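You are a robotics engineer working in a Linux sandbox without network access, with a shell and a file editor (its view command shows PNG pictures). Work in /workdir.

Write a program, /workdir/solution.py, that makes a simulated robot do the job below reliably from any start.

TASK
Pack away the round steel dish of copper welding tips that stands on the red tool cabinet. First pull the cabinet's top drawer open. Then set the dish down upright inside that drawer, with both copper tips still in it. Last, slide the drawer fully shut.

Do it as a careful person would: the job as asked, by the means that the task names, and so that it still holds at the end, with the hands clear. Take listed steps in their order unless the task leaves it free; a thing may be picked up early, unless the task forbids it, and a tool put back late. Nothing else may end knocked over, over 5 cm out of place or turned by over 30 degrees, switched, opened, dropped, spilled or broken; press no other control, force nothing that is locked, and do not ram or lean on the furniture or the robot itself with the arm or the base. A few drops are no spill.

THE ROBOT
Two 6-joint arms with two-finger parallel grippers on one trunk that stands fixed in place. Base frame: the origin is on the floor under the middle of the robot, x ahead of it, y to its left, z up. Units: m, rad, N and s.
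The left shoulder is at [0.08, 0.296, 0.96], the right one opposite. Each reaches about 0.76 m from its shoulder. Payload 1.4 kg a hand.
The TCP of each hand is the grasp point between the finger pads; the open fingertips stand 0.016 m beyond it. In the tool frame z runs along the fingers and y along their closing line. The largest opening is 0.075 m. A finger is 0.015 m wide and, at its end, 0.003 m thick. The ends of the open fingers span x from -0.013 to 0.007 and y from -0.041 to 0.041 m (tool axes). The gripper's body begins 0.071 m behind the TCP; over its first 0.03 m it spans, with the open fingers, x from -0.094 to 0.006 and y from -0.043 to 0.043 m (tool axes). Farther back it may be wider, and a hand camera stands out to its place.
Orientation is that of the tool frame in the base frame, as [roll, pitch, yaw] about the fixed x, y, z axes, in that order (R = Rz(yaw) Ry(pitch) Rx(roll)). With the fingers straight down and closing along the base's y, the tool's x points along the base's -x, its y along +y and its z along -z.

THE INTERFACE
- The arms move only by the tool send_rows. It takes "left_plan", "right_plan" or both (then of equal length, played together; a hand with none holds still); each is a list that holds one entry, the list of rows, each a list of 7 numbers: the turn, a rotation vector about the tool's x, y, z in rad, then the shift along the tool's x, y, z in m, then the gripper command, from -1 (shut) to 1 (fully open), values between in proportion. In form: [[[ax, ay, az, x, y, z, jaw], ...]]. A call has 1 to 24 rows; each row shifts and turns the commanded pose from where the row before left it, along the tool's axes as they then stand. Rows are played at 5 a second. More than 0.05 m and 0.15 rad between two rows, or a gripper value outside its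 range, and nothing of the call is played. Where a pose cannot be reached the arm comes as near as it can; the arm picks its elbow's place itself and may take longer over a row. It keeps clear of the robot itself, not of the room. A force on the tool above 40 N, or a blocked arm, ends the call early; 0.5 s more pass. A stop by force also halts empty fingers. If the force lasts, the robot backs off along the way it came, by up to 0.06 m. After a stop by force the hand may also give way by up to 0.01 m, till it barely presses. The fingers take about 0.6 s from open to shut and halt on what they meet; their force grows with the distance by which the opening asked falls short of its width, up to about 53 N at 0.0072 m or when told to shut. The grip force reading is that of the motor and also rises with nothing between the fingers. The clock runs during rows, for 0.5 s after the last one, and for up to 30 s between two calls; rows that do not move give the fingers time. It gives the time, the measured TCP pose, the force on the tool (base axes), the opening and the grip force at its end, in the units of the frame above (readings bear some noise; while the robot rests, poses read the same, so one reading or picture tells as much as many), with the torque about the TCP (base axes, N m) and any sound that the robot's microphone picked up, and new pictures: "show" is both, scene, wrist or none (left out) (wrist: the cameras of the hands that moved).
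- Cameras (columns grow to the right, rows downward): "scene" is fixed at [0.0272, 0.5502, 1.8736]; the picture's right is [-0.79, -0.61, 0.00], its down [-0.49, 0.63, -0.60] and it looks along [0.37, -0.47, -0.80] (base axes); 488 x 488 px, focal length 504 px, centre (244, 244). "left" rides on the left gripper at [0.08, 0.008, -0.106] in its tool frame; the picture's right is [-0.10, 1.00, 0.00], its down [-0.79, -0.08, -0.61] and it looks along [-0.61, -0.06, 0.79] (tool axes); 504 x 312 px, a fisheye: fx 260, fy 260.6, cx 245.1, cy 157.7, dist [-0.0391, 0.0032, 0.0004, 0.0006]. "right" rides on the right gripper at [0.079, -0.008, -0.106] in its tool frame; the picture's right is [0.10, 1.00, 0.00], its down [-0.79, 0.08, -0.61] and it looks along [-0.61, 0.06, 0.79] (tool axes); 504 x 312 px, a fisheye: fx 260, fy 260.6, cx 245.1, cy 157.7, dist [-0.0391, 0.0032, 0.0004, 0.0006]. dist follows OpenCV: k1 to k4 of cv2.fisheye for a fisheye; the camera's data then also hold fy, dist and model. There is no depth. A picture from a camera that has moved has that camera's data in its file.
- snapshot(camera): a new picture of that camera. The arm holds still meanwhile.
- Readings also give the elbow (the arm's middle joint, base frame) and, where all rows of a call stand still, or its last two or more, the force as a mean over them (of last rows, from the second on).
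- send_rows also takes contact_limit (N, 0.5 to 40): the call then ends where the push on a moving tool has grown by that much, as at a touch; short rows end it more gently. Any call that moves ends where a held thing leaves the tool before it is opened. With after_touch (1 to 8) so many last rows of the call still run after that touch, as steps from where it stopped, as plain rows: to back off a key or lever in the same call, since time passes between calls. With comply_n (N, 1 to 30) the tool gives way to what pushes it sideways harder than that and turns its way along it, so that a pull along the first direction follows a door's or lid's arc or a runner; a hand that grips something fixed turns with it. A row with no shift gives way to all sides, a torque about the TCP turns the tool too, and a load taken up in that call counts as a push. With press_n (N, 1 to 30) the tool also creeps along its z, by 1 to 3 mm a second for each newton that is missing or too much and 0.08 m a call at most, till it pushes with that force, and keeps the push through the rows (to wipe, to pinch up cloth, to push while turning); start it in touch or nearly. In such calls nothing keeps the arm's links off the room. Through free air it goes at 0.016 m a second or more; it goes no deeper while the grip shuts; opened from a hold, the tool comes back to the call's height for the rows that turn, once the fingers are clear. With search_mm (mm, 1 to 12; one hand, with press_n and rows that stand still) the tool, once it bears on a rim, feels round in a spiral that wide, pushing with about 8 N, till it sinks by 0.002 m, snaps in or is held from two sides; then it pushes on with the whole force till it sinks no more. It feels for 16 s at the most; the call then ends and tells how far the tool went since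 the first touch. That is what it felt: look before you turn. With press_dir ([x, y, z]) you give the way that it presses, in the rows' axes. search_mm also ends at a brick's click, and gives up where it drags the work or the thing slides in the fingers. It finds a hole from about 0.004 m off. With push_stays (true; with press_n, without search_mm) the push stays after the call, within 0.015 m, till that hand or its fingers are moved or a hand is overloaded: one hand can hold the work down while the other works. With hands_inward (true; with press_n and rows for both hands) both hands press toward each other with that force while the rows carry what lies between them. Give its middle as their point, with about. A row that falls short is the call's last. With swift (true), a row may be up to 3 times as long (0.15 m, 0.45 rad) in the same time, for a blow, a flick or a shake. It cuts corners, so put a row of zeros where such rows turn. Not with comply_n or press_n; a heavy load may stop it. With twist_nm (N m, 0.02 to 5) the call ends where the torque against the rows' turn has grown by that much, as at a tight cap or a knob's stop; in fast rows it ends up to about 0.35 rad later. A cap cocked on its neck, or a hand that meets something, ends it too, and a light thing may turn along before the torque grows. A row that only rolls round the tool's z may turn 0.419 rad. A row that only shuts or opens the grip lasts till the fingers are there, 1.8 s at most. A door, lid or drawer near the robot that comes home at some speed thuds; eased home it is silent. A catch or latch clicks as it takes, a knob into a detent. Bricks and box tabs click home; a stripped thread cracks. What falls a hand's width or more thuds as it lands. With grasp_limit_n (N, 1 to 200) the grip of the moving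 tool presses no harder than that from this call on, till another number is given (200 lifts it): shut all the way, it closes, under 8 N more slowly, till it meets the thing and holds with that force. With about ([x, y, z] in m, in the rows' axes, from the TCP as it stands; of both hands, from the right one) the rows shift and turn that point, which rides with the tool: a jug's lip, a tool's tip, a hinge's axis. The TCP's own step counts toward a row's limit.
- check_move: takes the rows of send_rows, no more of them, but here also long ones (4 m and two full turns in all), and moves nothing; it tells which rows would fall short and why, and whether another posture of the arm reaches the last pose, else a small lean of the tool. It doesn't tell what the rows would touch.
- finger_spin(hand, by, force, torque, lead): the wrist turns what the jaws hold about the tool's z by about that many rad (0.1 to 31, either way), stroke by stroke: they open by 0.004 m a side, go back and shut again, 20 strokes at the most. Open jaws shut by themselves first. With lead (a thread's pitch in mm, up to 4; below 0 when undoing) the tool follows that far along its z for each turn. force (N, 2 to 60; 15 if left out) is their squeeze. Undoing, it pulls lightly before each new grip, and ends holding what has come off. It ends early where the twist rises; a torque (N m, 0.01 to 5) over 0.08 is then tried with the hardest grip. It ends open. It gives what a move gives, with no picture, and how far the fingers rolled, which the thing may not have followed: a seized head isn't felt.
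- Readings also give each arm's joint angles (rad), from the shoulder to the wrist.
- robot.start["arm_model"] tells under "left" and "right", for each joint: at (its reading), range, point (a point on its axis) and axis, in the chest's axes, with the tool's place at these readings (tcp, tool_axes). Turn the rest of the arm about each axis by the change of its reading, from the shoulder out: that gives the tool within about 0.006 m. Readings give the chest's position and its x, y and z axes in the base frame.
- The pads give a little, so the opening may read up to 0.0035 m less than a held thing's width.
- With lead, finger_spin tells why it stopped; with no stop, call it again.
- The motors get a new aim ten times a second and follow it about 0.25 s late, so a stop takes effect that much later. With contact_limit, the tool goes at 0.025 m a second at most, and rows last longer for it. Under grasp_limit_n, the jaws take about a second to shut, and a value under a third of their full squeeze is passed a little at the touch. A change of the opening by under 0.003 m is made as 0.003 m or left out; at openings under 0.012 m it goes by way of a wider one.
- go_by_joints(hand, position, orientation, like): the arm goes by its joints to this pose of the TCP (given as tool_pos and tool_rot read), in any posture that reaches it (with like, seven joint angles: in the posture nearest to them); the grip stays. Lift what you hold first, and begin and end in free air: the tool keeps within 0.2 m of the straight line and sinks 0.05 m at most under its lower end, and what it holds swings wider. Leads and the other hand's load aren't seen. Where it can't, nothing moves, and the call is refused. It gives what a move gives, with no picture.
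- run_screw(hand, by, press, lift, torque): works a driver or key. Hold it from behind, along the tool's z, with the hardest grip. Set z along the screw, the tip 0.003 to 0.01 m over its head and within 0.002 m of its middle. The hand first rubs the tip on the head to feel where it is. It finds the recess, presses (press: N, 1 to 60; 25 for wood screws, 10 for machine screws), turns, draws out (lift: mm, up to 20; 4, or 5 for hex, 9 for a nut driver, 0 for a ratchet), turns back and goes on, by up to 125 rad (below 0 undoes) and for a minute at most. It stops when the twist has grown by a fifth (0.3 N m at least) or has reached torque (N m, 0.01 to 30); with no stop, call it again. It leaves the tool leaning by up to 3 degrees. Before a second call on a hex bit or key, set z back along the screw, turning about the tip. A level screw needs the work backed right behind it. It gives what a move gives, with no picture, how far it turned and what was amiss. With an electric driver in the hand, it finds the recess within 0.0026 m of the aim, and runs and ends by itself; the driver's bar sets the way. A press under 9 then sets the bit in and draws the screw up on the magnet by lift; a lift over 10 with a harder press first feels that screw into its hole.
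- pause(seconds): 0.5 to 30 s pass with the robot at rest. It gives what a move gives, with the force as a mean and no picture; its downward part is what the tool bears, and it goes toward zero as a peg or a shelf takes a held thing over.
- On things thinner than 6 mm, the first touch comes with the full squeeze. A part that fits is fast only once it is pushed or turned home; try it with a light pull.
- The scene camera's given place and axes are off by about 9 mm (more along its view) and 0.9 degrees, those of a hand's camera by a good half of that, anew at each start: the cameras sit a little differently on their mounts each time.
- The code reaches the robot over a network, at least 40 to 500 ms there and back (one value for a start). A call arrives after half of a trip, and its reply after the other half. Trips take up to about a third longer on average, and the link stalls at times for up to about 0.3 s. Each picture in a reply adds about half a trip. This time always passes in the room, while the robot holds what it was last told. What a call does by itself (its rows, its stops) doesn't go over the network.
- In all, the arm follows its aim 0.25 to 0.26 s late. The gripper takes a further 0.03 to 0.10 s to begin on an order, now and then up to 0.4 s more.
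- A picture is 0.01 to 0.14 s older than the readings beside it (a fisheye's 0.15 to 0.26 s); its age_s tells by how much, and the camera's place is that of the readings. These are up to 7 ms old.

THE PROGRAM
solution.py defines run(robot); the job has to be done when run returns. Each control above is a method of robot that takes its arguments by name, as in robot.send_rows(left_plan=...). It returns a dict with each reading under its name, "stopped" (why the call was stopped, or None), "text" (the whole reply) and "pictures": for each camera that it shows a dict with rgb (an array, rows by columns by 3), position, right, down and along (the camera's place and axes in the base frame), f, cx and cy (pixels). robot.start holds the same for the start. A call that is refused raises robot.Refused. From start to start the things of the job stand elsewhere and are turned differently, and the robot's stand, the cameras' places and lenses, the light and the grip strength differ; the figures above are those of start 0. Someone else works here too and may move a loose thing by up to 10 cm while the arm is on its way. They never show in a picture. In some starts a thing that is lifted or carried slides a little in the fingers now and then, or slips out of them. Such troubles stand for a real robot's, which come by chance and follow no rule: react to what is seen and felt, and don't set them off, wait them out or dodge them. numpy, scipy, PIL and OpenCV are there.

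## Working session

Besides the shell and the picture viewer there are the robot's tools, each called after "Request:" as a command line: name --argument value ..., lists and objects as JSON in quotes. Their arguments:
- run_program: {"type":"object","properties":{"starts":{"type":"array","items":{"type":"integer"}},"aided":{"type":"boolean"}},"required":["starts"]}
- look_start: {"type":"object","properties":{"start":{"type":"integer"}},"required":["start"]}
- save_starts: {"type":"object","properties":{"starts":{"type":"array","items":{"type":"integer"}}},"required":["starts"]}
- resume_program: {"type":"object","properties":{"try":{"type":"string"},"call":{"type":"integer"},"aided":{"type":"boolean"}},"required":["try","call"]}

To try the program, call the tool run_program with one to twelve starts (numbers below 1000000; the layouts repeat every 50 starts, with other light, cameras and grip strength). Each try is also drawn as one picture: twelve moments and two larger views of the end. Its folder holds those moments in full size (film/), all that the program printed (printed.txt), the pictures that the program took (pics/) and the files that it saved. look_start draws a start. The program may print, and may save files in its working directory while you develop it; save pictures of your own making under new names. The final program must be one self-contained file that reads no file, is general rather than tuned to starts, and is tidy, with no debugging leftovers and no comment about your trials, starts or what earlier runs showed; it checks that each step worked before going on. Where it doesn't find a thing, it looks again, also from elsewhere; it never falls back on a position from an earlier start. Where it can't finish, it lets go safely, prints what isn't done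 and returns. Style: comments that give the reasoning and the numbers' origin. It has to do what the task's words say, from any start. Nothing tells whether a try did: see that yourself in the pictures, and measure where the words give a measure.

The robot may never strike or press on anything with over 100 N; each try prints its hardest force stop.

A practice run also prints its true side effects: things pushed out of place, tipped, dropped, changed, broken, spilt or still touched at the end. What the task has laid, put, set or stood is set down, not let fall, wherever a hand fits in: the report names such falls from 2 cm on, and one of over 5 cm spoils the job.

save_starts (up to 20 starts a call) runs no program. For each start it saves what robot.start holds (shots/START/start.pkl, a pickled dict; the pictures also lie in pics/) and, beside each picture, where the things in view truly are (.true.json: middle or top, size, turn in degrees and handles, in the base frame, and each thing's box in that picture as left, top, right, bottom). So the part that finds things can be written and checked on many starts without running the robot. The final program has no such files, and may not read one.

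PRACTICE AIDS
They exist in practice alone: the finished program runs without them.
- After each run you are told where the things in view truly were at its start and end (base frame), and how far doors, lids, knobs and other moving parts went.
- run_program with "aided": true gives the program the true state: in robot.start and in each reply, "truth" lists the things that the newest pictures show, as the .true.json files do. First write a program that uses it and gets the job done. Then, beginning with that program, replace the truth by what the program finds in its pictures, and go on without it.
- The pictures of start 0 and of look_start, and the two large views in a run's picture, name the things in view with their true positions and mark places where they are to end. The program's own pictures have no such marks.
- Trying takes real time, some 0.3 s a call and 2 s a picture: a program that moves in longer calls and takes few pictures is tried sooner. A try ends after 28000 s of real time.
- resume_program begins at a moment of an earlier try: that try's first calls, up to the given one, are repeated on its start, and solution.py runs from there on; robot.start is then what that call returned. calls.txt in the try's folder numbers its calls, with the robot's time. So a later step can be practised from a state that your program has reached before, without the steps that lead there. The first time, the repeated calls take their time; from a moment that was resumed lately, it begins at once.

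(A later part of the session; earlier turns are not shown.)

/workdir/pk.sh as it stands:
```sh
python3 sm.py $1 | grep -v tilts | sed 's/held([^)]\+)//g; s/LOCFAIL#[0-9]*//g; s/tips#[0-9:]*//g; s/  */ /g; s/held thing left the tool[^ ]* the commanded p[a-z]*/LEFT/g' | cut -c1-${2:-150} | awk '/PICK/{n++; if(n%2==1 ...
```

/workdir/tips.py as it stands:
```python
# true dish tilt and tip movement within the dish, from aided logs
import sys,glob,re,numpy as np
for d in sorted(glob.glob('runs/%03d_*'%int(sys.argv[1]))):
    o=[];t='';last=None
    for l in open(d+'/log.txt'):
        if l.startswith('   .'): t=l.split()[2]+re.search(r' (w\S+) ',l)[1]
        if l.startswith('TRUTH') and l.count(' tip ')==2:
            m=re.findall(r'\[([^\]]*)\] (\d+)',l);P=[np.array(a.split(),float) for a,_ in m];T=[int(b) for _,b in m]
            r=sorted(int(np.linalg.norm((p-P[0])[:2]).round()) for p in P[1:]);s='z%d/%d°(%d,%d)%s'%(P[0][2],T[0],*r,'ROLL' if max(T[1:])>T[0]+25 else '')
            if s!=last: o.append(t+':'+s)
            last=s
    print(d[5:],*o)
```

Request:
run_program --starts '[309,314,252,301,313,323]' --aided true

```text
start 309: the program ran to its end; ended at 253 s after 195 calls; force stops 0; side effects: none; picture: runs/053_start309/film.png
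truly, at the start (base frame, m): top tool cabinet drawer middle [0.814, 0.206, 0.872], slid to 0.0 (shut 0.0, open 0.375); steel parts dish middle [0.787, 0.161, 0.981], turned -45.0 degrees; parts bin middle [0.368, 0.65, 0.86], turned -49.0 degrees; sanding block middle [0.658, 0.332, 0.975], turned 45.0 degrees
truly, at the end (base frame, m): top tool cabinet drawer middle [0.814, 0.206, 0.872], slid to -0.0 (shut 0.0, open 0.375); steel parts dish middle [0.801, 0.244, 0.873], turned -77.0 degrees; sanding block middle [0.655, 0.336, 0.975], turned 42.0 degrees
truly, parts that move: top tool cabinet drawer slides from 0 (shut) to 375 (open) mm: 0 at the start, 0 to 272.9 on the way, -0 at the end; second tool cabinet drawer slides from 0 (shut) to 375 (open) mm: 0 at the start, 0 to 0 on the way, 0 at the end; third tool cabinet drawer slides from 0 (shut) to 375 (open) mm: 0 at the start, 0 to 0 on the way, 0 at the end; fourth tool cabinet drawer slides from 0 (shut) to 375 (open) mm: 0 at the start, 0 to 0 on the way, 0 at the end
Done: the dish stands in the shut top drawer with both tips in it.

start 314: the program ran to its end; ended at 160 s after 113 calls; force stops 0; side effects: none; picture: runs/053_start314/film.png
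truly, at the start (base frame, m): top tool cabinet drawer middle [0.814, 0.206, 0.872], slid to 0.0 (shut 0.0, open 0.375); steel parts dish middle [0.768, 0.18, 0.981], turned -45.0 degrees; parts bin middle [0.368, 0.65, 0.86], turned -49.0 degrees; sanding block middle [0.658, 0.332, 0.975], turned 45.0 degrees
truly, at the end (base frame, m): top tool cabinet drawer middle [0.814, 0.206, 0.872], slid to -0.0 (shut 0.0, open 0.375); steel parts dish middle [0.828, 0.218, 0.873], turned -58.0 degrees; sanding block middle [0.658, 0.332, 0.975], turned 45.0 degrees
truly, parts that move: top tool cabinet drawer slides from 0 (shut) to 375 (open) mm: 0 at the start, 0 to 271.3 on the way, -0 at the end; second tool cabinet drawer slides from 0 (shut) to 375 (open) mm: 0 at the start, 0 to 0 on the way, 0 at the end; third tool cabinet drawer slides from 0 (shut) to 375 (open) mm: 0 at the start, 0 to 0 on the way, 0 at the end; fourth tool cabinet drawer slides from 0 (shut) to 375 (open) mm: 0 at the start, 0 to 0 on the way, 0 at the end
Done: the dish stands in the shut top drawer with both tips in it.

start 252: the program ran to its end; ended at 161 s after 109 calls; force stops 0; side effects: none; picture: runs/053_start252/film.png
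truly, at the start (base frame, m): top tool cabinet drawer middle [0.814, 0.206, 0.872], slid to 0.0 (shut 0.0, open 0.375); steel parts dish middle [0.774, 0.174, 0.981], turned -45.0 degrees; parts bin middle [0.368, 0.65, 0.86], turned -49.0 degrees; sanding block middle [0.658, 0.332, 0.975], turned 45.0 degrees
truly, at the end (base frame, m): top tool cabinet drawer middle [0.814, 0.206, 0.872], slid to -0.0 (shut 0.0, open 0.375); steel parts dish middle [0.797, 0.245, 0.873], turned -66.0 degrees; sanding block middle [0.658, 0.332, 0.975], turned 45.0 degrees
truly, parts that move: top tool cabinet drawer slides from 0 (shut) to 375 (open) mm: 0 at the start, 0 to 271.2 on the way, -0 at the end; second tool cabinet drawer slides from 0 (shut) to 375 (open) mm: 0 at the start, 0 to 0 on the way, 0 at the end; third tool cabinet drawer slides from 0 (shut) to 375 (open) mm: 0 at the start, 0 to 0 on the way, 0 at the end; fourth tool cabinet drawer slides from 0 (shut) to 375 (open) mm: 0 at the start, 0 to 0 on the way, 0 at the end
Done: the dish stands in the shut top drawer with both tips in it.

start 301: the program ran to its end; ended at 178 s after 125 calls; force stops 0; side effects: none; picture: runs/053_start301/film.png
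truly, at the start (base frame, m): top tool cabinet drawer middle [0.821, -0.13, 0.872], slid to 0.0 (shut 0.0, open 0.375); steel parts dish middle [0.814, -0.18, 0.981], turned -90.0 degrees; vice jaw middle [0.441, -0.72, 0.912], slid to 0.0 (shut 0.0, open 0.096); new contact tip middle [0.814, -0.2, 0.977], turned -90.0 degrees; vice handle middle [0.267, -0.72, 0.928], turned to 0.0 degrees (shut 0.0, open 8640.0); new contact tip middle [0.814, -0.16, 0.977], turned -90.0 degrees
truly, at the end (base frame, m): top tool cabinet drawer middle [0.821, -0.13, 0.872], slid to 0.0 (shut 0.0, open 0.375); steel parts dish middle [0.841, -0.004, 0.873], turned -45.0 degrees; vice jaw middle [0.441, -0.72, 0.912], slid to 0.0 (shut 0.0, open 0.096); vice handle middle [0.267, -0.72, 0.928], turned to 0.0 degrees (shut 0.0, open 8640.0)
truly, parts that move: top tool cabinet drawer slides from 0 (shut) to 375 (open) mm: 0 at the start, 0 to 267 on the way, 0 at the end; vice jaw slides from 0 (shut) to 96 (open) mm: 0 at the start, 0 to 0 on the way, 0 at the end; vice handle turns from 0 (shut) to 8640 (open) degrees: 0 at the start, 0 to 0 on the way, 0 at the end; second tool cabinet drawer slides from 0 (shut) to 375 (open) mm: 0 at the start, 0 to 0 on the way, 0 at the end; third tool cabinet drawer slides from 0 (shut) to 375 (open) mm: 0 at the start, 0 to 0 on the way, 0 at the end; fourth tool cabinet drawer slides from 0 (shut) to 375 (open) mm: 0 at the start, 0 to 0 on the way, 0 at the end
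Done: the dish stands in the shut top drawer with both tips in it.

start 313: the program ran to its end; ended at 180 s after 121 calls; force stops 0; side effects: tip was pushed out of place; picture: runs/053_start313/film.png
truly, at the start (base frame, m): top tool cabinet drawer middle [0.743, 0.135, 0.872], slid to 0.0 (shut 0.0, open 0.375); steel parts dish middle [0.796, 0.117, 0.981], turned -45.0 degrees; sanding block middle [0.587, 0.262, 0.975], turned 45.0 degrees; parts bin middle [0.297, 0.579, 0.86], turned -49.0 degrees
truly, at the end (base frame, m): top tool cabinet drawer middle [0.743, 0.135, 0.872], slid to 0.0 (shut 0.0, open 0.375); steel parts dish middle [0.738, 0.154, 0.873], turned -69.0 degrees; sanding block middle [0.587, 0.262, 0.975], turned 45.0 degrees; new contact tip middle [0.722, 0.177, 0.869], turned -65.0 degrees; new contact tip middle [0.732, 0.142, 0.87], turned -68.0 degrees
truly, parts that move: top tool cabinet drawer slides from 0 (shut) to 375 (open) mm: 0 at the start, 0 to 269.4 on the way, 0 at the end; second tool cabinet drawer slides from 0 (shut) to 375 (open) mm: 0 at the start, 0 to 0 on the way, 0 at the end; third tool cabinet drawer slides from 0 (shut) to 375 (open) mm: 0 at the start, 0 to 0 on the way, 0 at the end; fourth tool cabinet drawer slides from 0 (shut) to 375 (open) mm: 0 at the start, 0 to 0 on the way, 0 at the end
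Done: the dish stands in the shut top drawer with both tips in it.

start 323: the program ran to its end; ended at 161 s after 111 calls; force stops 0; side effects: none; picture: runs/053_start323/film.png
truly, at the start (base frame, m): top tool cabinet drawer middle [0.673, 0.206, 0.872], slid to 0.0 (shut 0.0, open 0.375); steel parts dish middle [0.703, 0.103, 0.981], turned -45.0 degrees; sanding block middle [0.516, 0.332, 0.975], turned 45.0 degrees; new contact tip middle [0.689, 0.117, 0.977], turned -45.0 degrees; new contact tip middle [0.717, 0.089, 0.977], turned -45.0 degrees; second tool cabinet drawer middle [0.673, 0.206, 0.779], slid to 0.0 (shut 0.0, open 0.375); third tool cabinet drawer middle [0.673, 0.206, 0.685], slid to 0.0 (shut 0.0, open 0.375); vice handle middle [0.698, -0.603, 0.928], turned to 0.0 degrees (shut 0.0, open 8640.0)
truly, at the end (base frame, m): top tool cabinet drawer middle [0.673, 0.206, 0.872], slid to 0.0 (shut 0.0, open 0.375); steel parts dish middle [0.687, 0.207, 0.873], turned -57.0 degrees; sanding block middle [0.516, 0.332, 0.975], turned 45.0 degrees; new contact tip middle [0.676, 0.223, 0.87], turned -55.0 degrees; new contact tip middle [0.698, 0.191, 0.87], turned -55.0 degrees
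truly, parts that move: top tool cabinet drawer slides from 0 (shut) to 375 (open) mm: 0 at the start, 0 to 258.7 on the way, 0 at the end; second tool cabinet drawer slides from 0 (shut) to 375 (open) mm: 0 at the start, 0 to 0 on the way, 0 at the end; third tool cabinet drawer slides from 0 (shut) to 375 (open) mm: 0 at the start, 0 to 0 on the way, 0 at the end; vice handle turns from 0 (shut) to 8640 (open) degrees: 0 at the start, 0 to 0 on the way, 0 at the end; fourth tool cabinet drawer slides from 0 (shut) to 375 (open) mm: 0 at the start, 0 to 0 on the way, 0 at the end
Done: the dish stands in the shut top drawer with both tips in it.
```

```bash
cd /workdir && python3 tips.py 53; sh pk.sh 53
```

```text
053_start252 t15w75.0:z981/0°(20,20) t57w16.7:z983/2°(19,21) t63w17.2:z990/4°(20,21) t74w17.2:z985/5°(19,21) t79w74.6:z981/0°(17,19) t109w8.1:z982/2°(17,19) t112w8.1:z1019/2°(16,18) t119w8.1:z1015/2°(17,18) t124w8.1:z953/1°(16,19) t127w8.1:z895/1°(15,19) t133w8.1:z873/1°(16,20) t138w75.0:z873/0°(16,20)
053_start301 :z981/0°(20,20) t58w20.0:z983/3°(20,20) t64w20.7:z982/1°(20,20) t74w20.9:z988/3°(19,20) t79w74.8:z981/0°(19,20) t114w10.6:z982/1°(19,20) t119w10.1:z999/2°(19,20) t120w10.1:z1010/2°(19,20) t126w9.9:z1011/4°(20,20) t130w9.9:z956/1°(19,20) t134w10.1:z893/1°(18,21) t139w10.1:z873/0°(20,20)
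053_start309 t13w74.9:z981/0°(20,20) t61w18.9:z982/1°(19,20) t67w19.5:z982/1°(19,21) t80w19.5:z984/4°(20,21) t85w74.6:z981/0°(19,19) t108w15.7:z983/2°(19,20) t114w16.0:z987/3°(19,19) t124w15.7:z986/6°(19,19) t129w74.9:z981/0°(18,21) t153w13.4:z981/0°(18,20) t158w14.1:z988/1°(18,20) t169w13.8:z982/2°(19,20) t174w74.9:z981/0°(17,20) t198w2.6:z986/4°(18,19) t201w2.6:z1017/5°(17,19) t207w2.6:z1019/2°(19,19) t211w2.6:z954/1°(17,19) t214w2.6:z900/2°(17,20) t220w2.6:z874/2°(18,20) t224w74.9:z873/0°(16,21)
053_start313 t13w74.9:z981/0°(20,20) t56w18.7:z983/3°(19,20) t63w19.2:z981/0°(15,33)ROLL t79w19.2:z985/5°(14,31)ROLL t84w74.9:z981/0°(14,29)ROLL t112w3.6:z983/3°(14,28)ROLL t115w2.9:z1008/1°(14,29)ROLL t122w2.9:z1013/3°(13,29)ROLL t126w2.9:z953/1°(14,28)ROLL t131w2.4:z887/2°(14,29)ROLL t141w2.4:z876/4°(15,29)ROLL t147w74.9:z873/0°(15,28)ROLL t180w74.6:z873/0°(14,28)ROLL
053_start314 t14w74.9:z981/0°(20,20) t56w16.0:z981/0°(19,20) t62w16.7:z982/1°(20,20) t73w16.7:z982/2°(20,21) t78w74.9:z981/0°(18,19) t110w8.7:z983/2°(18,18) t113w8.4:z1001/5°(17,20) t120w7.2:z1017/3°(18,19) t124w7.2:z954/1°(17,20) t127w7.2:z897/1°(18,20) t132w7.2:z875/1°(17,20) t137w74.9:z873/0°(17,20)
053_start323 :z981/0°(20,20) t60w13.8:z982/2°(19,19) t72w13.1:z981/0°(19,20) t103w4.6:z981/0°(19,21) t106w4.2:z1012/0°(19,20) t112w3.4:z1018/2°(20,20) t116w3.4:z956/1°(19,20) t120w3.4:z900/0°(19,20) t130w3.4:z874/1°(19,20) t136w74.9:z873/0°(19,19)

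053_start309 195 calls left az106 flare51 slant0.8 roll-1 DRAG[-15 46]  left az105 flare45 slant-5.1 roll-1 DRAG[-3 49]  left az105 flare39 slant-4.5 roll-1 DRAG[ 3 47]  left az151 flare27 slant26.8 roll-1 
053_start314 113 calls left az113 flare45 slant1.3 roll-1 DRAG[-16 54]  left az157 flare27 slant32.9 roll1 sup#14:0.29 so-0.005 Done
053_start313 121 calls left az113 flare54 slant-5.8 roll-1 DRAG[-84 112]  left az91 flare24 slant-20.6 roll-1 so-0.004 Done
053_start252 109 calls left az105 flare48 slant-5.3 roll-1 DRAG[-16 60]  left az157 flare30 slant27.2 roll1 sup#14:0.32 so-0.005 Done
053_start323 111 calls left az119 flare36 slant-2.1 roll1 DRAG[-17 141]  left az112 flare18 slant-9.9 roll1 so-0.004 Done
053_start301 125 calls right az-158 flare57 slant6.1 roll1 DRAG[-61 -24]  right az151 flare30 slant-39.1 roll-1 so-0.003 Done
```

```bash
cd /workdir && ls && wc -l src/* && cat mk.sh && cat src/p1_base.py
```

```text
cab.pkl
cl.py
cr.py
dev.py
e_1.py
e_2.py
e_3.py
e_4.py
ed.py
geo.py
lg.sh
lst.py
mk.sh
o0.txt
o1.txt
o2.txt
o3.txt
pics
pk.sh
runs
scenefit.pkl
shots
show.py
sm.py
sol_keep.py
solution.py
src
src_031
start0
t1.py
t10.py
t11.py
t12.py
t13.py
t14.py
t15.py
t16.py
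t17.npy
t17.py
t18.py
t19.py
t2.py
t3.py
t4.py
t5.py
t6.py
t7.py
t8.py
t9.py
tips.py
tv.py
vis.py
x_head.py
   24 src/e1.py
   18 src/e2.py
   13 src/e3.py
  129 src/p1_base.py
  391 src/p2_vision.py
  317 src/p3_arm.py
  504 src/p4_job.py
   70 src/p9_debug.py
   77 src/x_core.py
 1543 total
cd /workdir; cat src/p1_base.py src/p2_vision.py src/p3_arm.py src/p4_job.py > solution.py; [ "$1" = final ] || cat src/p9_debug.py >> solution.py; python3 -c "import solution"
"""Pack the steel dish of copper tips away in the top drawer of the red tool cabinet.

The scene camera finds the cabinet and the dish. One hand pinches the drawer's pull from above
and below and draws it out. The hand that reaches the dish best pinches its wall, carries it low
over the drawer and sets it down by feel. Then the drawer is eased shut.

The hands lie up to 2 cm and 6 degrees from where they are read, so before each fine move the
hand's own camera measures its pose against the cabinet's edges.

Places are given in the cabinet's frame: the origin is on the floor under the middle of the shut
top pull, u runs into the cabinet, v along its front to the left, z up. Units: m, rad, N.
"""
import collections
import itertools

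import cv2
import numpy as np
from scipy.optimize import least_squares
from scipy.spatial.transform import Rotation

U, V, UP = np.eye(3)

# The cabinet's build, measured by fitting boxes to its edges in pictures from many sides.
FRONT, BACK, HALF_WIDTH = 0.033, 0.490, 0.339
MAT_Z, LIP_Z, LIP_WIDTH = 0.960, 0.966, 0.0077
PULL_FRONT, PULL_HALF_LENGTH = -0.002, 0.290
PULL_BOTTOM, PULL_TOP = 0.9005, 0.9237
PULL_Z = (PULL_BOTTOM + PULL_TOP) / 2
DRAWER_PITCH = 0.0935                       # from one pull to the next
PANEL_BACK, PANEL_HALF_WIDTH = 0.050, 0.315  # the drawer's red front panel
PANEL_BOTTOM, PANEL_TOP = 0.835, 0.926
DRAWER_FLOOR, DRAWER_HALF_WIDTH = 0.852, 0.300
SLOT_TOP = 0.930                            # upper edge of the hole that the drawer runs in
BLOCK_HEIGHT = 0.030                        # the cork sanding block that shares the mat

# The dish, measured the same way; heights count from the underside of its foot.
RIM_RADIUS, RIM_Z = 0.0735, 0.0405
BOWL_RADIUS, BOWL_Z = 0.060, 0.014
FOOT_RADIUS = 0.042
WALL_FLARE = np.radians(18)
TIP_RADIUS = 0.004
CLEAR_OF_LIP = FRONT + LIP_WIDTH + FOOT_RADIUS      # the least u at which it stands flat on the mat

FULL_OPENING = 0.075


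class Trouble(Exception):
    """A step cannot be finished; the message says why."""


def unit(vector):
    vector = np.asarray(vector, float)
    return vector / np.maximum(np.linalg.norm(vector, axis=-1, keepdims=True), 1e-12)


def turn(rotation_vector):
    vectors = np.array(rotation_vector, float)
    return Rotation.from_rotvec(vectors.reshape(-1, 3)).as_matrix().reshape(vectors.shape + (3,))


def turn_of(rotation):
    return Rotation.from_matrix(np.array(rotation)).as_rotvec()


def pose(rotation=np.eye(3), position=np.zeros(3)):
    """4x4 poses; like the helpers below it also takes whole stacks of them."""
    result = np.zeros(np.broadcast_shapes(np.shape(rotation)[:-2], np.shape(position)[:-1]) + (4, 4))
    result[..., :3, :3], result[..., :3, 3], result[..., 3, 3] = rotation, position, 1
    return result


def inverse(frame):
    back = np.swapaxes(frame[..., :3, :3], -1, -2)
    return pose(back, -(back @ frame[..., :3, 3:])[..., 0])


def shifted(frame, offset):
    return pose(position=offset) @ frame


def backed_off(tool, gap):
    """The tool drawn back along its fingers."""
    return tool @ pose(position=[0, 0, -gap])


def distance(first, second):
    return np.linalg.norm((first - second)[:3, 3])


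def tilt(frame):
    return np.arccos(min(frame[2, 2], 1))


def transform(frame, points):
    return np.asarray(points) @ np.swapaxes(frame[..., :3, :3], -1, -2) + frame[..., None, :3, 3]


def nudged(frame, change, pivot):
    """The frame turned about the pivot by change[:3], then shifted by change[3:]."""
    rotation = turn(change[..., :3])
    return pose(rotation, pivot - rotation @ pivot + change[..., 3:]) @ frame


def combinations(*choices):
    """Every combination of the choices, as one flat array for each."""
    return [grid.ravel() for grid in np.meshgrid(*choices, indexing="ij")]


def ramp(value, low, high):
    return np.clip((value - low) / (high - low), 0, 1)


def ring(radius, height, count):
    """Points on a level circle, and the circle's direction at each."""
    angle = np.linspace(0, 2 * np.pi, count, endpoint=False)
    outward = np.c_[np.cos(angle), np.sin(angle), 0 * angle]
    return outward * radius + UP * height, np.cross(UP, outward)


def box(u, v, z):
    """An upright box as its lowest and highest corner."""
    return np.sort([u, v, z], axis=1).T


# The robot's cross beam and mast in the base frame, measured in the scene camera's pictures.
BEAM = box((-0.16, 0.16), (-0.43, 0.43), (0, 0.85))
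MAST = box((-0.12, 0.03), (-0.05, 0.05), (0, 2))
```

```bash
cd /workdir && cat src/p2_vision.py
```

```text
# ---------------------------------------------------------------------------------------------
# Seeing
# ---------------------------------------------------------------------------------------------

def redness(rgb):
    """Over 0.15 for the cabinet's paint, lit or shaded; about 0 for grey, beige, cork and orange."""
    red, green, blue = np.moveaxis(rgb, -1, 0)
    return (red - green - np.abs(green - blue)) / (red + green + blue + 30)


class View:
    """A picture with its lens. `pose` is the camera's; it starts as given, in the base frame."""

    def __init__(self, picture):
        self.rgb = np.asarray(picture["rgb"], np.float32)
        self.focal = np.array([picture["f"], picture.get("fy", picture["f"])])
        self.centre = np.array([picture["cx"], picture["cy"]]) - 0.5
        self.fisheye = np.asarray(picture["dist"]) if picture.get("model") == "fisheye" else None
        axes = np.c_[picture["right"], picture["down"], picture["along"]]
        self.pose = pose(turn(turn_of(axes)), picture["position"])
        self.usable = np.zeros(self.rgb.shape[:2], np.float32)
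        self.usable[3:-3, 3:-3] = 1
        if self.fisheye is not None:
            rows, columns = np.indices(self.usable.shape)      # black beyond about 1 rad
            self.usable *= np.hypot(columns - self.centre[0], rows - self.centre[1]) < 0.98 * self.focal[0]

    def project(self, points, camera=None):
        local = transform(inverse(self.pose if camera is None else camera), points)
        across, ahead = local[..., :2], local[..., 2:]
        if self.fisheye is None:
            return self.centre + self.focal * across / np.maximum(ahead, 1e-3)
        radius = np.linalg.norm(across, axis=-1, keepdims=True) + 1e-12
        angle = np.arctan2(radius, ahead)
        angle = angle * np.polyval([*self.fisheye[::-1], 1], angle ** 2)
        return self.centre + self.focal * across * angle / radius

    @staticmethod
    def sample(image, pixels):
        """The image's values at an array (rows, columns, 2) of pixels; zero outside it."""
        return cv2.remap(image, np.clip(pixels, -9, 9999).astype(np.float32), None, cv2.INTER_LINEAR)

    def shows(self, points):
        return self.sample(self.usable, self.project(points)[None])[0] > 0.99

    def hide(self, points, border):
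        """Leave out the part of the picture that the points span, and a border in pixels."""
        hull = cv2.convexHull(self.project(points).astype(np.int32))
        cv2.fillConvexPoly(self.usable, hull, 0)
        cv2.polylines(self.usable, [hull], True, 0, 2 * border)

    def edge_directions(self):
        """Each pixel's edge direction as a double angle, so that dark-to-light counts like
        light-to-dark (steel shows both). Its length levels off above the picture's grain, which
        makes it all but independent of exposure."""
        smooth = cv2.GaussianBlur(np.sqrt(self.rgb + 4), (0, 0), 0.7)
        dx, dy = cv2.Sobel(smooth, -1, 1, 0), cv2.Sobel(smooth, -1, 0, 1)
        xx, yy, xy = (dx * dx).sum(2), (dy * dy).sum(2), (dx * dy).sum(2)
        grain = 8 * np.percentile(xx + yy, 30) + 10
        return (np.dstack([xx - yy, 2 * xy]) * (self.usable / (xx + yy + grain))[..., None]).astype(np.float32)

    def expected_edges(self, points, tangents, cameras):
        """For each camera pose: the points' pixels, and what edge_directions should show there."""
        pixels = self.project(points, cameras)
        x, y = np.moveaxis(unit(self.project(points + 0.001 * tangents, cameras) - pixels), -1, 0)
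        return pixels, np.dstack([y * y - x * x, -2 * x * y])


def climb(score, directions, spread, blurs):
    """The small change that scores best: each round tries many changes, then narrows in on the
    best tenth, with the edges blurred less from round to round."""
    noise = np.random.default_rng(0).normal(size=(len(blurs), 600, len(spread)))
    middle, shape = np.zeros(len(spread)), np.diag(spread)
    for blur, scatter in zip(blurs, noise):
        changes = middle + scatter @ shape.T
        scores = score(cv2.GaussianBlur(directions, (0, 0), blur), changes)
        best = np.argsort(-scores)[:60]
        middle = changes[best].mean(0)
        shape = np.linalg.cholesky(np.cov(changes[best].T) + 1e-12 * np.eye(len(spread)))
    return middle, scores[best].mean()


# The outline of one finger as its camera sees it, in tool axes, with y counted from the pad:
# the pad's slanted edge and the two straight stretches of the finger's back.
FINGER_EDGES = [([-0.016, 0, 0.006], [-0.0395, 0, -0.030]),
                ([0.006, 0.0012, 0.012], [0.006, 0.005, -0.008]),
                ([0.006, 0.006, -0.014], [0.006, 0.017, -0.040])]
FINGER_CORNERS = [[0.006, 0, 0.016], [-0.010, 0, 0.015], [-0.075, 0, -0.080],
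                  [0.006, 0.020, -0.042], [0.006, 0.023, -0.060], [-0.060, 0.023, -0.080]]


def on_finger(points, side, opening):
    return (np.asarray(points) + [0, opening / 2, 0]) * [1, side, 1]


def fit_camera_mount(view, directions, nominal):
    """Where a hand's camera sits on the tool (up to 1 cm off the given place), from the outline
    of the fully open fingers."""
    lines = np.array([np.linspace(*on_finger(edge, side, FULL_OPENING), 8)
                      for side in (-1, 1) for edge in FINGER_EDGES])
    tangents = np.repeat(unit(lines[:, -1] - lines[:, 0]), 8, axis=0)
    spread = np.array([0.004, 0.003, 0.005])

    def score(edges, shifts):
        pixels, expected = view.expected_edges(lines.reshape(-1, 3), tangents, shifted(nominal, shifts))
        return (view.sample(edges, pixels) * expected).sum(2).mean(1) - 0.002 * ((shifts / spread) ** 2).sum(1)

    return shifted(nominal, climb(score, directions, spread, [2, 2, 1.5, 1.5, 1, 1, 1])[0])


def hide_gripper(view, tool, opening):
    for side in (-1, 1):
        view.hide(transform(tool, on_finger(FINGER_CORNERS, side, opening)), 4)
    view.usable[int(0.75 * len(view.usable)):] = 0      # the finger rails fill the lowest quarter


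OTHER, RED, MIRROR = range(3)


def cabinet_parts(opened):
    """The cabinet as boxes with their paint. Shaded steel mirrors the red, so it proves nothing."""
    width, depth, lip = (-HALF_WIDTH, HALF_WIDTH), (FRONT, BACK), (0.95, LIP_Z)
    inner = HALF_WIDTH - LIP_WIDTH
    parts = [(box(depth, width, (0.2, 0.955)), RED),
             (box((FRONT + LIP_WIDTH, BACK - LIP_WIDTH), (-inner, inner), (0.95, MAT_Z)), OTHER),
             (box((FRONT, FRONT + LIP_WIDTH), width, lip), RED),
             (box((BACK - LIP_WIDTH, BACK), width, lip), RED),
             (box(depth, (inner, HALF_WIDTH), lip), RED),
             (box(depth, (-inner, -HALF_WIDTH), lip), RED)]
    length = (-PULL_HALF_LENGTH, PULL_HALF_LENGTH)
    for offset, plate in ((opened * U, OTHER), (DRAWER_PITCH * UP, MIRROR), (2 * DRAWER_PITCH * UP, MIRROR)):
        parts += [(box((PULL_FRONT + 0.001, FRONT), length, (PULL_TOP - 0.003, PULL_TOP)) - offset, plate),
                  (box((PULL_FRONT, PULL_FRONT + 0.003), length, (PULL_BOTTOM, PULL_TOP)) - offset, OTHER)]
    if opened > 0.03:
        panel = (-PANEL_HALF_WIDTH, PANEL_HALF_WIDTH)
        out = (PANEL_BACK - opened, FRONT)
        parts += [(box((FRONT, PANEL_BACK), panel, (PANEL_BOTTOM, PANEL_TOP)) - opened * U, RED),
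                  (box((FRONT - 0.0005, FRONT), panel, (PANEL_BOTTOM, SLOT_TOP)), OTHER),
                  (box(out, panel, (PANEL_BOTTOM, PANEL_TOP - 0.001)), MIRROR)]
    boxes, paints = zip(*parts)
    return np.array(boxes), np.array(paints)


def first_hits(boxes, eye, rays):
    """How far each ray goes before it meets a box (inf if never), and which box that is."""
    with np.errstate(divide="ignore", invalid="ignore"):
        planes = (boxes - eye) / rays[:, None, None]
    enter, leave = planes.min(2).max(2), planes.max(2).min(2)
    enter = np.where((enter <= leave) & (enter > 0), enter, np.inf)
    return enter.min(1), enter.argmin(1)


def paint_edges(view, opened):
    """Points in view where the red paint should end, and the way to the red side in the picture."""
    boxes, paints = cabinet_parts(opened)
    points, tangents = [], []
    for (low, high), axis, corner in itertools.product(boxes, range(3), itertools.product((0, 1), (0, 1))):
        count = int((high - low)[axis] / 0.009)
        if count > 1:
            share = np.insert(np.tile(corner, (count, 1)).astype(float), axis, (np.arange(count) + 0.5) / count, 1)
            points.append(low + share * (high - low))
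            tangents.append(np.tile(np.eye(3)[axis], (count, 1)))
    points, tangents = np.vstack(points), np.vstack(tangents)
    eye = view.pose[:3, 3]
    rays = unit(points - eye)
    beside = unit(np.cross(rays, tangents))
    sides = []
    for sign in (1, -1):
        depth, part = first_hits(boxes, eye, rays + sign * 0.0003 * beside)
        sides.append(np.where(np.isfinite(depth), paints[part], OTHER))
    keep = (sides[0] + sides[1] == RED + OTHER) & view.shows(points)
    keep &= first_hits(boxes, eye, rays)[0] > np.linalg.norm(points - eye, axis=1) - 0.001
    points, tangents, to_red = points[keep], tangents[keep], (beside * (sides[0] - sides[1])[:, None])[keep]
    pixels = view.project(points)
    normals = unit(view.project(points + 0.001 * tangents) - pixels) @ [[0, 1], [-1, 0]]
    facing = ((view.project(points + 0.001 * to_red) - pixels) * normals).sum(1, keepdims=True)
    return points, normals * np.sign(facing)


def match_paint_edges(view, opened, reach):
    """Seek each expected edge within `reach` pixels; gives points, normals and the pixels found."""
    points, normals = paint_edges(view, opened)
    if not len(points):
        return points, normals, normals
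    steps = np.arange(-reach - 2, reach + 2.1, 0.25)
    across = view.project(points)[:, None] + steps[:, None] * normals[:, None]
    colours = view.sample(view.rgb, across)
    red, usable = np.clip(redness(colours), 0, 0.25), view.sample(view.usable, across)
    # Redness 2 pixels to either side says that it is the edge, the colour's slope says where.
    is_edge = ramp(red[:, 16:] - red[:, :-16], 0.05, 0.13) * (red[:, :-16] < 0.1) * usable[:, 16:] * usable[:, :-16]
    strength = is_edge * np.linalg.norm(colours[:, 11:-5] - colours[:, 5:-11], axis=2)
    found = strength.max(1) > 4
    pixels = across[np.arange(len(points)), 8 + strength.argmax(1)]
    return points[found], normals[found], pixels[found]


def fit_to_cabinet(view, opened, pivot, doubt, reaches):
    """Correct view.pose till the cabinet's edges lie on the picture's. `doubt` is how far off it
    may be (three turns about the pivot, three shifts). Gives the number of points that agree."""
    # A seventh unknown takes up the pixel or so by which blur spreads the red.
    guess, change, doubt, agreeing = view.pose, np.zeros(7), np.r_[doubt, 0.5], 0
    for reach in reaches:
        points, normals, pixels = match_paint_edges(view, opened, reach)
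        if len(points) < 8:
            view.pose = guess
            return 0
        tolerance = max(reach / 5, 0.7)

        def misses(change):
            return ((view.project(points, nudged(guess, change[:6], pivot)) - pixels) * normals).sum(1) - change[6]

        def costs(change):
            # Far misses are other things' edges and count for little. Neighbours on an edge err
            # together, so four of them weigh as one.
            miss = misses(change) / tolerance
            return np.r_[np.sign(miss) * np.sqrt(np.log1p(miss ** 2) / 4), change / doubt]

        change = least_squares(costs, change, x_scale=doubt, max_nfev=40).x
        view.pose = nudged(guess, change[:6], pivot)
        agreeing = int((np.abs(misses(change)) < 1.2).sum())
    return agreeing


def level_grid(us, vs, z):
    return np.dstack([*np.meshgrid(us, vs, indexing="ij"), np.full((len(us), len(vs)), z)])


def beam_offset(view, cabinet):
    """How far ahead of its true place the top front edge of the robot's beam shows; 0 if hidden."""
    offsets = np.arange(-0.06, 0.06, 0.002)
    pixels = view.project(level_grid(BEAM[1, 0] + offsets, np.linspace(-0.4, 0.4, 81), BEAM[1, 2]), cabinet @ view.pose)
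    shown = view.sample(view.usable, pixels).min(0) > 0.99
    if shown.sum() < 25:
        return 0
    shade = np.log(view.sample(view.rgb.mean(2), pixels)[:, shown] + 10)
    step = np.abs(np.median(shade[4:] - shade[:-4], axis=1))
    first = np.argmax(step > 0.08)      # the even top varies by 3 % at most
    return offsets[2 + first + step[first:first + 4].argmax()] if first else 0


def find_cabinet(view):
    """The cabinet's pose in the base frame, or None; leaves view.pose in the cabinet's frame.

    Its top is a thin red frame round a dark mat, with the bright pull on the robot's side."""
    cell = 0.006
    grey = view.rgb.mean(2) / np.percentile(view.rgb.mean(2), 90)
    red = ramp(redness(view.rgb), 0.06, 0.2).astype(np.float32)
    dark = ((1 - ramp(grey, 0.5, 0.7)) * (1 - red) - 0.6).astype(np.float32)
    bright = (ramp(grey, 0.4, 0.9) - 0.5).astype(np.float32)

    u, v, _ = np.moveaxis(level_grid(np.arange(-0.012, 0.5, cell), np.arange(-0.348, 0.35, cell), 0), -1, 0)
    inset = np.minimum(np.minimum(u - FRONT, BACK - u), HALF_WIDTH - np.abs(v))
    frame = 1.0 * (np.abs(inset - 0.004) < 0.009) - (np.abs(inset - 0.028) < 0.009)
    pull = (np.abs(u - 0.009) < 0.009) & (np.abs(v) < PULL_HALF_LENGTH)
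    patterns = [(red, LIP_Z, frame), (dark, LIP_Z, 0.05 * (inset > 0.015)), (bright, PULL_TOP, 0.5 * pull)]

    us, vs = np.arange(0.15, 1.5, cell), np.arange(-1.1, 1.1, cell)     # all that the arms can reach
    guesses = []
    for yaw in np.radians(np.arange(-120, 121, 2.5)):
        heading = pose(turn(yaw * UP))
        pixels = {z: view.project(level_grid(us, vs, z), inverse(heading) @ view.pose) for z in (LIP_Z, PULL_TOP)}
        score = sum(cv2.matchTemplate(view.sample(image, pixels[z]), pattern.astype(np.float32), cv2.TM_CCORR)
                    for image, z, pattern in patterns)
        row, column = np.unravel_index(score.argmax(), score.shape)
        guesses.append((score.max(), heading @ pose(position=[us[row] - u[0, 0], vs[column] - v[0, 0], 0])))
    given = view.pose
    view.pose = inverse(max(guesses, key=lambda guess: guess[0])[1]) @ given
    # The scene camera's given tilt and height are trusted: one corner alone tells neither.
    doubt = [0.005, 0.005, 0.04, 0.03, 0.03, 0.002] if view.fisheye is None else [0.04, 0.04, 0.1, 0.05, 0.05, 0.012]
    if fit_to_cabinet(view, 0, view.pose[:3, 3], doubt, [12, 8, 5, 3]) < 45:
        return None
    heading = turn(turn_of(given[:3, :3] @ view.pose[:3, :3].T) * UP)
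    return pose(heading, (given[:3, 3] - heading @ view.pose[:3, 3]) * [1, 1, 0])


def dish_support(view, directions, dishes):
    """How well the edges of the rim and of the bowl's floor show for each of the dish poses."""
    cameras = inverse(dishes) @ view.pose
    points, tangents = np.hstack([ring(RIM_RADIUS, RIM_Z, 48), ring(BOWL_RADIUS, BOWL_Z, 24)])
    pixels, expected = view.expected_edges(points, tangents, cameras)
    sight = cameras[:, None, :3, 3] - points
    over_rim = points + sight * (RIM_Z - points[:, 2:]) / np.maximum(sight[..., 2:], 1e-3)
    unhidden = (points[:, 2] == RIM_Z) | (np.linalg.norm(over_rim[..., :2], axis=-1) < RIM_RADIUS - 0.003)
    shown = (unhidden * view.sample(view.usable, pixels))[..., None]
    # The mean direction does not count, or a thin ellipse would fit any straight lines.
    mean = (expected * shown).sum(1, keepdims=True) / (shown.sum(1, keepdims=True) + 1e-6)
    expected = (expected - mean) * shown
    support = (view.sample(directions, pixels) * expected).sum((1, 2))
    support /= np.sqrt(60 * np.maximum((expected ** 2).sum((1, 2)), 15))    # a whole dish shows 60 points
    if view.fisheye is None:
        return support
    # To a hand, a far dish is a sliver against the room's clutter: under 45 pixels wide it counts for less.
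    eye = cameras[:, :3, 3] - RIM_Z * UP
    return support * ramp(2 * RIM_RADIUS * view.focal[0] * eye[:, 2] / (eye ** 2).sum(1), 5, 45)


def fit_dish(view, guess, doubt, pivot=None):
    """The dish's pose near a guess that is off by about `doubt`, and how well its edges show."""
    pivot = guess[:3, 3] if pivot is None else pivot
    doubt = np.asarray(doubt)

    def score(edges, changes):
        return dish_support(view, edges, nudged(guess, changes, pivot)) - 0.004 * ((changes / doubt) ** 2).sum(1)

    blur = view.focal[0] * doubt[3:].max() / distance(view.pose, guess) / 2
    change, support = climb(score, view.edge_directions(), doubt, np.geomspace(np.clip(blur, 1, 5), 1, 12))
    return nudged(guess, change, pivot), support


def seek_dish(view, dishes):
    """The one of many poses, a few millimetres apart, at which a dish shows best."""
    depth = np.linalg.norm(view.pose[:3, 3] - dishes[:, :3, 3].mean(0))
    directions = cv2.GaussianBlur(view.edge_directions(), (0, 0), np.clip(view.focal[0] * 0.0015 / depth, 1, 2))
    directions -= cv2.GaussianBlur(directions, (0, 0), 8)       # or clutter would fit everywhere
    batches = np.array_split(dishes, len(dishes) // 1000 + 1)
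    return dishes[np.concatenate([dish_support(view, directions, batch) for batch in batches]).argmax()]


def standing_poses(u_range, v_range, z):
    return pose(position=level_grid(np.arange(*u_range, 0.004), np.arange(*v_range, 0.004), z).reshape(-1, 3))


def propped_poses():
    """Of a dish with its foot up on the cabinet's front lip, which holds it 11 mm over the mat."""
    dishes = standing_poses((FRONT, CLEAR_OF_LIP), (-0.29, 0.29), MAT_Z)
    slope = np.arctan2(0.011, dishes[:, :1, 3] + 2 * FOOT_RADIUS - CLEAR_OF_LIP)
    return dishes @ pose(turn(slope * V), FOOT_RADIUS * np.sin(slope) * UP)


def fit_swung_dish(view, guess, pivot):
    """Like fit_dish, for a dish that may have swung by 20 degrees or so about the pivot."""
    doubt = np.array([0.1, 0.1, 0.1, 0.004, 0.004, 0.004])
    swings = np.random.default_rng(0).normal(size=(20000, 6)) * [0.2, 0.2, 0.1, 0.003, 0.003, 0.003]
    kept = fit_dish(view, guess, doubt, pivot)
    swung = fit_dish(view, seek_dish(view, nudged(guess, swings, pivot)), doubt / 2, pivot)
    return swung if swung[1] > kept[1] + 0.03 else kept


def range_dish(view, guess):
    """Like fit_dish, for a standing dish in a view whose own height may be off by 2 cm: the size
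    at which the dish shows tells its distance."""
    sight = (view.pose - guess)[:3, 3] - RIM_Z * UP
    u, v, z = combinations(*[np.linspace(-0.016, 0.016, 17)] * 2, np.linspace(-0.024, 0.024, 17))
    dishes = shifted(guess, np.c_[u, v, 0 * z] + np.outer(z, sight / sight[2]))
    return fit_dish(view, seek_dish(view, dishes), [0.02, 0.02, 0.001, 0.004, 0.004, 0.004])


def seen_opening(view):
    """How far the top drawer stands out, by the line where its bright pull meets the red front."""
    us = np.arange(-0.40, 0.07, 0.001)
    colours = view.sample(view.rgb, view.project(level_grid(us, np.linspace(-0.27, 0.27, 55), PULL_TOP)))
    red = ramp(redness(colours), 0.04, 0.15)
    steel = ramp(colours.mean(2) / np.percentile(view.rgb.mean(2), 90), 0.3, 1) * (1 - red)
    scores = [(steel[row - 30:row].mean(0) * red[row:row + 12].mean(0)).sum() for row in range(30, len(us) - 12)]
    return FRONT - us[30 + np.argmax(scores)]


def orange_patches(view, centre, size, cell, saturation):
    """The patches in a level rectangle that are at least so orange, each as an array of points."""
    grid = centre + level_grid(*(np.arange(-side / 2, side / 2, cell) for side in size), 0)
    pixels = view.project(grid)
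    colours, shown = view.sample(view.rgb, pixels), view.sample(view.usable, pixels) > 0.99
    if not shown.any():
        return []
    grey = np.median(colours[shown], axis=0) + 1        # mat and steel give the camera's colour cast
    red, green, blue = np.moveaxis(colours * grey.mean() / grey, -1, 0)
    orange = (red - blue > saturation * (red + green + blue + 60)) & (green - blue > 0.25 * (red - blue)) & (red > green)
    count, labels = cv2.connectedComponents(cv2.medianBlur((orange & shown).astype(np.uint8), 3))
    return [grid[labels == label] for label in range(1, count)]


def find_block(view):
    """A box round the pale cork block, or None unless most of it shows (it covers 0.007 square metres)."""
    eye = view.pose[:3, 3]
    for top in orange_patches(view, [0.2, 0, MAT_Z + BLOCK_HEIGHT], (0.32, 0.64), 0.004, 0.06):
        # The patch takes in the block's sides: the block is where it overlaps its own shadow on the mat.
        shadow = top + (top - eye) * BLOCK_HEIGHT / (eye[2] - top[0, 2])
        outline = np.array([np.maximum(top.min(0), shadow.min(0)), np.minimum(top.max(0), shadow.max(0))])
        length, width, _ = np.maximum(outline[1] - outline[0], 0)
        if np.abs(top[:, 1]).max() < 0.31 and len(top) * 0.004 ** 2 > 0.005 and 0.005 < length * width < 0.015:
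            return np.sort(outline, axis=0)
    return None


def count_tips(view, dish):
    """The copper tips on the dish's floor. Each shows 80 to 200 square millimetres."""
    centre = dish[:3, 3] + (BOWL_Z + TIP_RADIUS) * UP
    foreshortening = unit(view.pose[:3, 3] - centre)[2]
    areas = [len(patch) * foreshortening for patch in orange_patches(view, centre, (0.13, 0.13), 0.001, 0.12)
             if np.linalg.norm(patch.mean(0) - centre) < BOWL_RADIUS + 0.002]       # the wall mirrors them
    return sum(int(area > 50) + int(area > 235) for area in areas)
```

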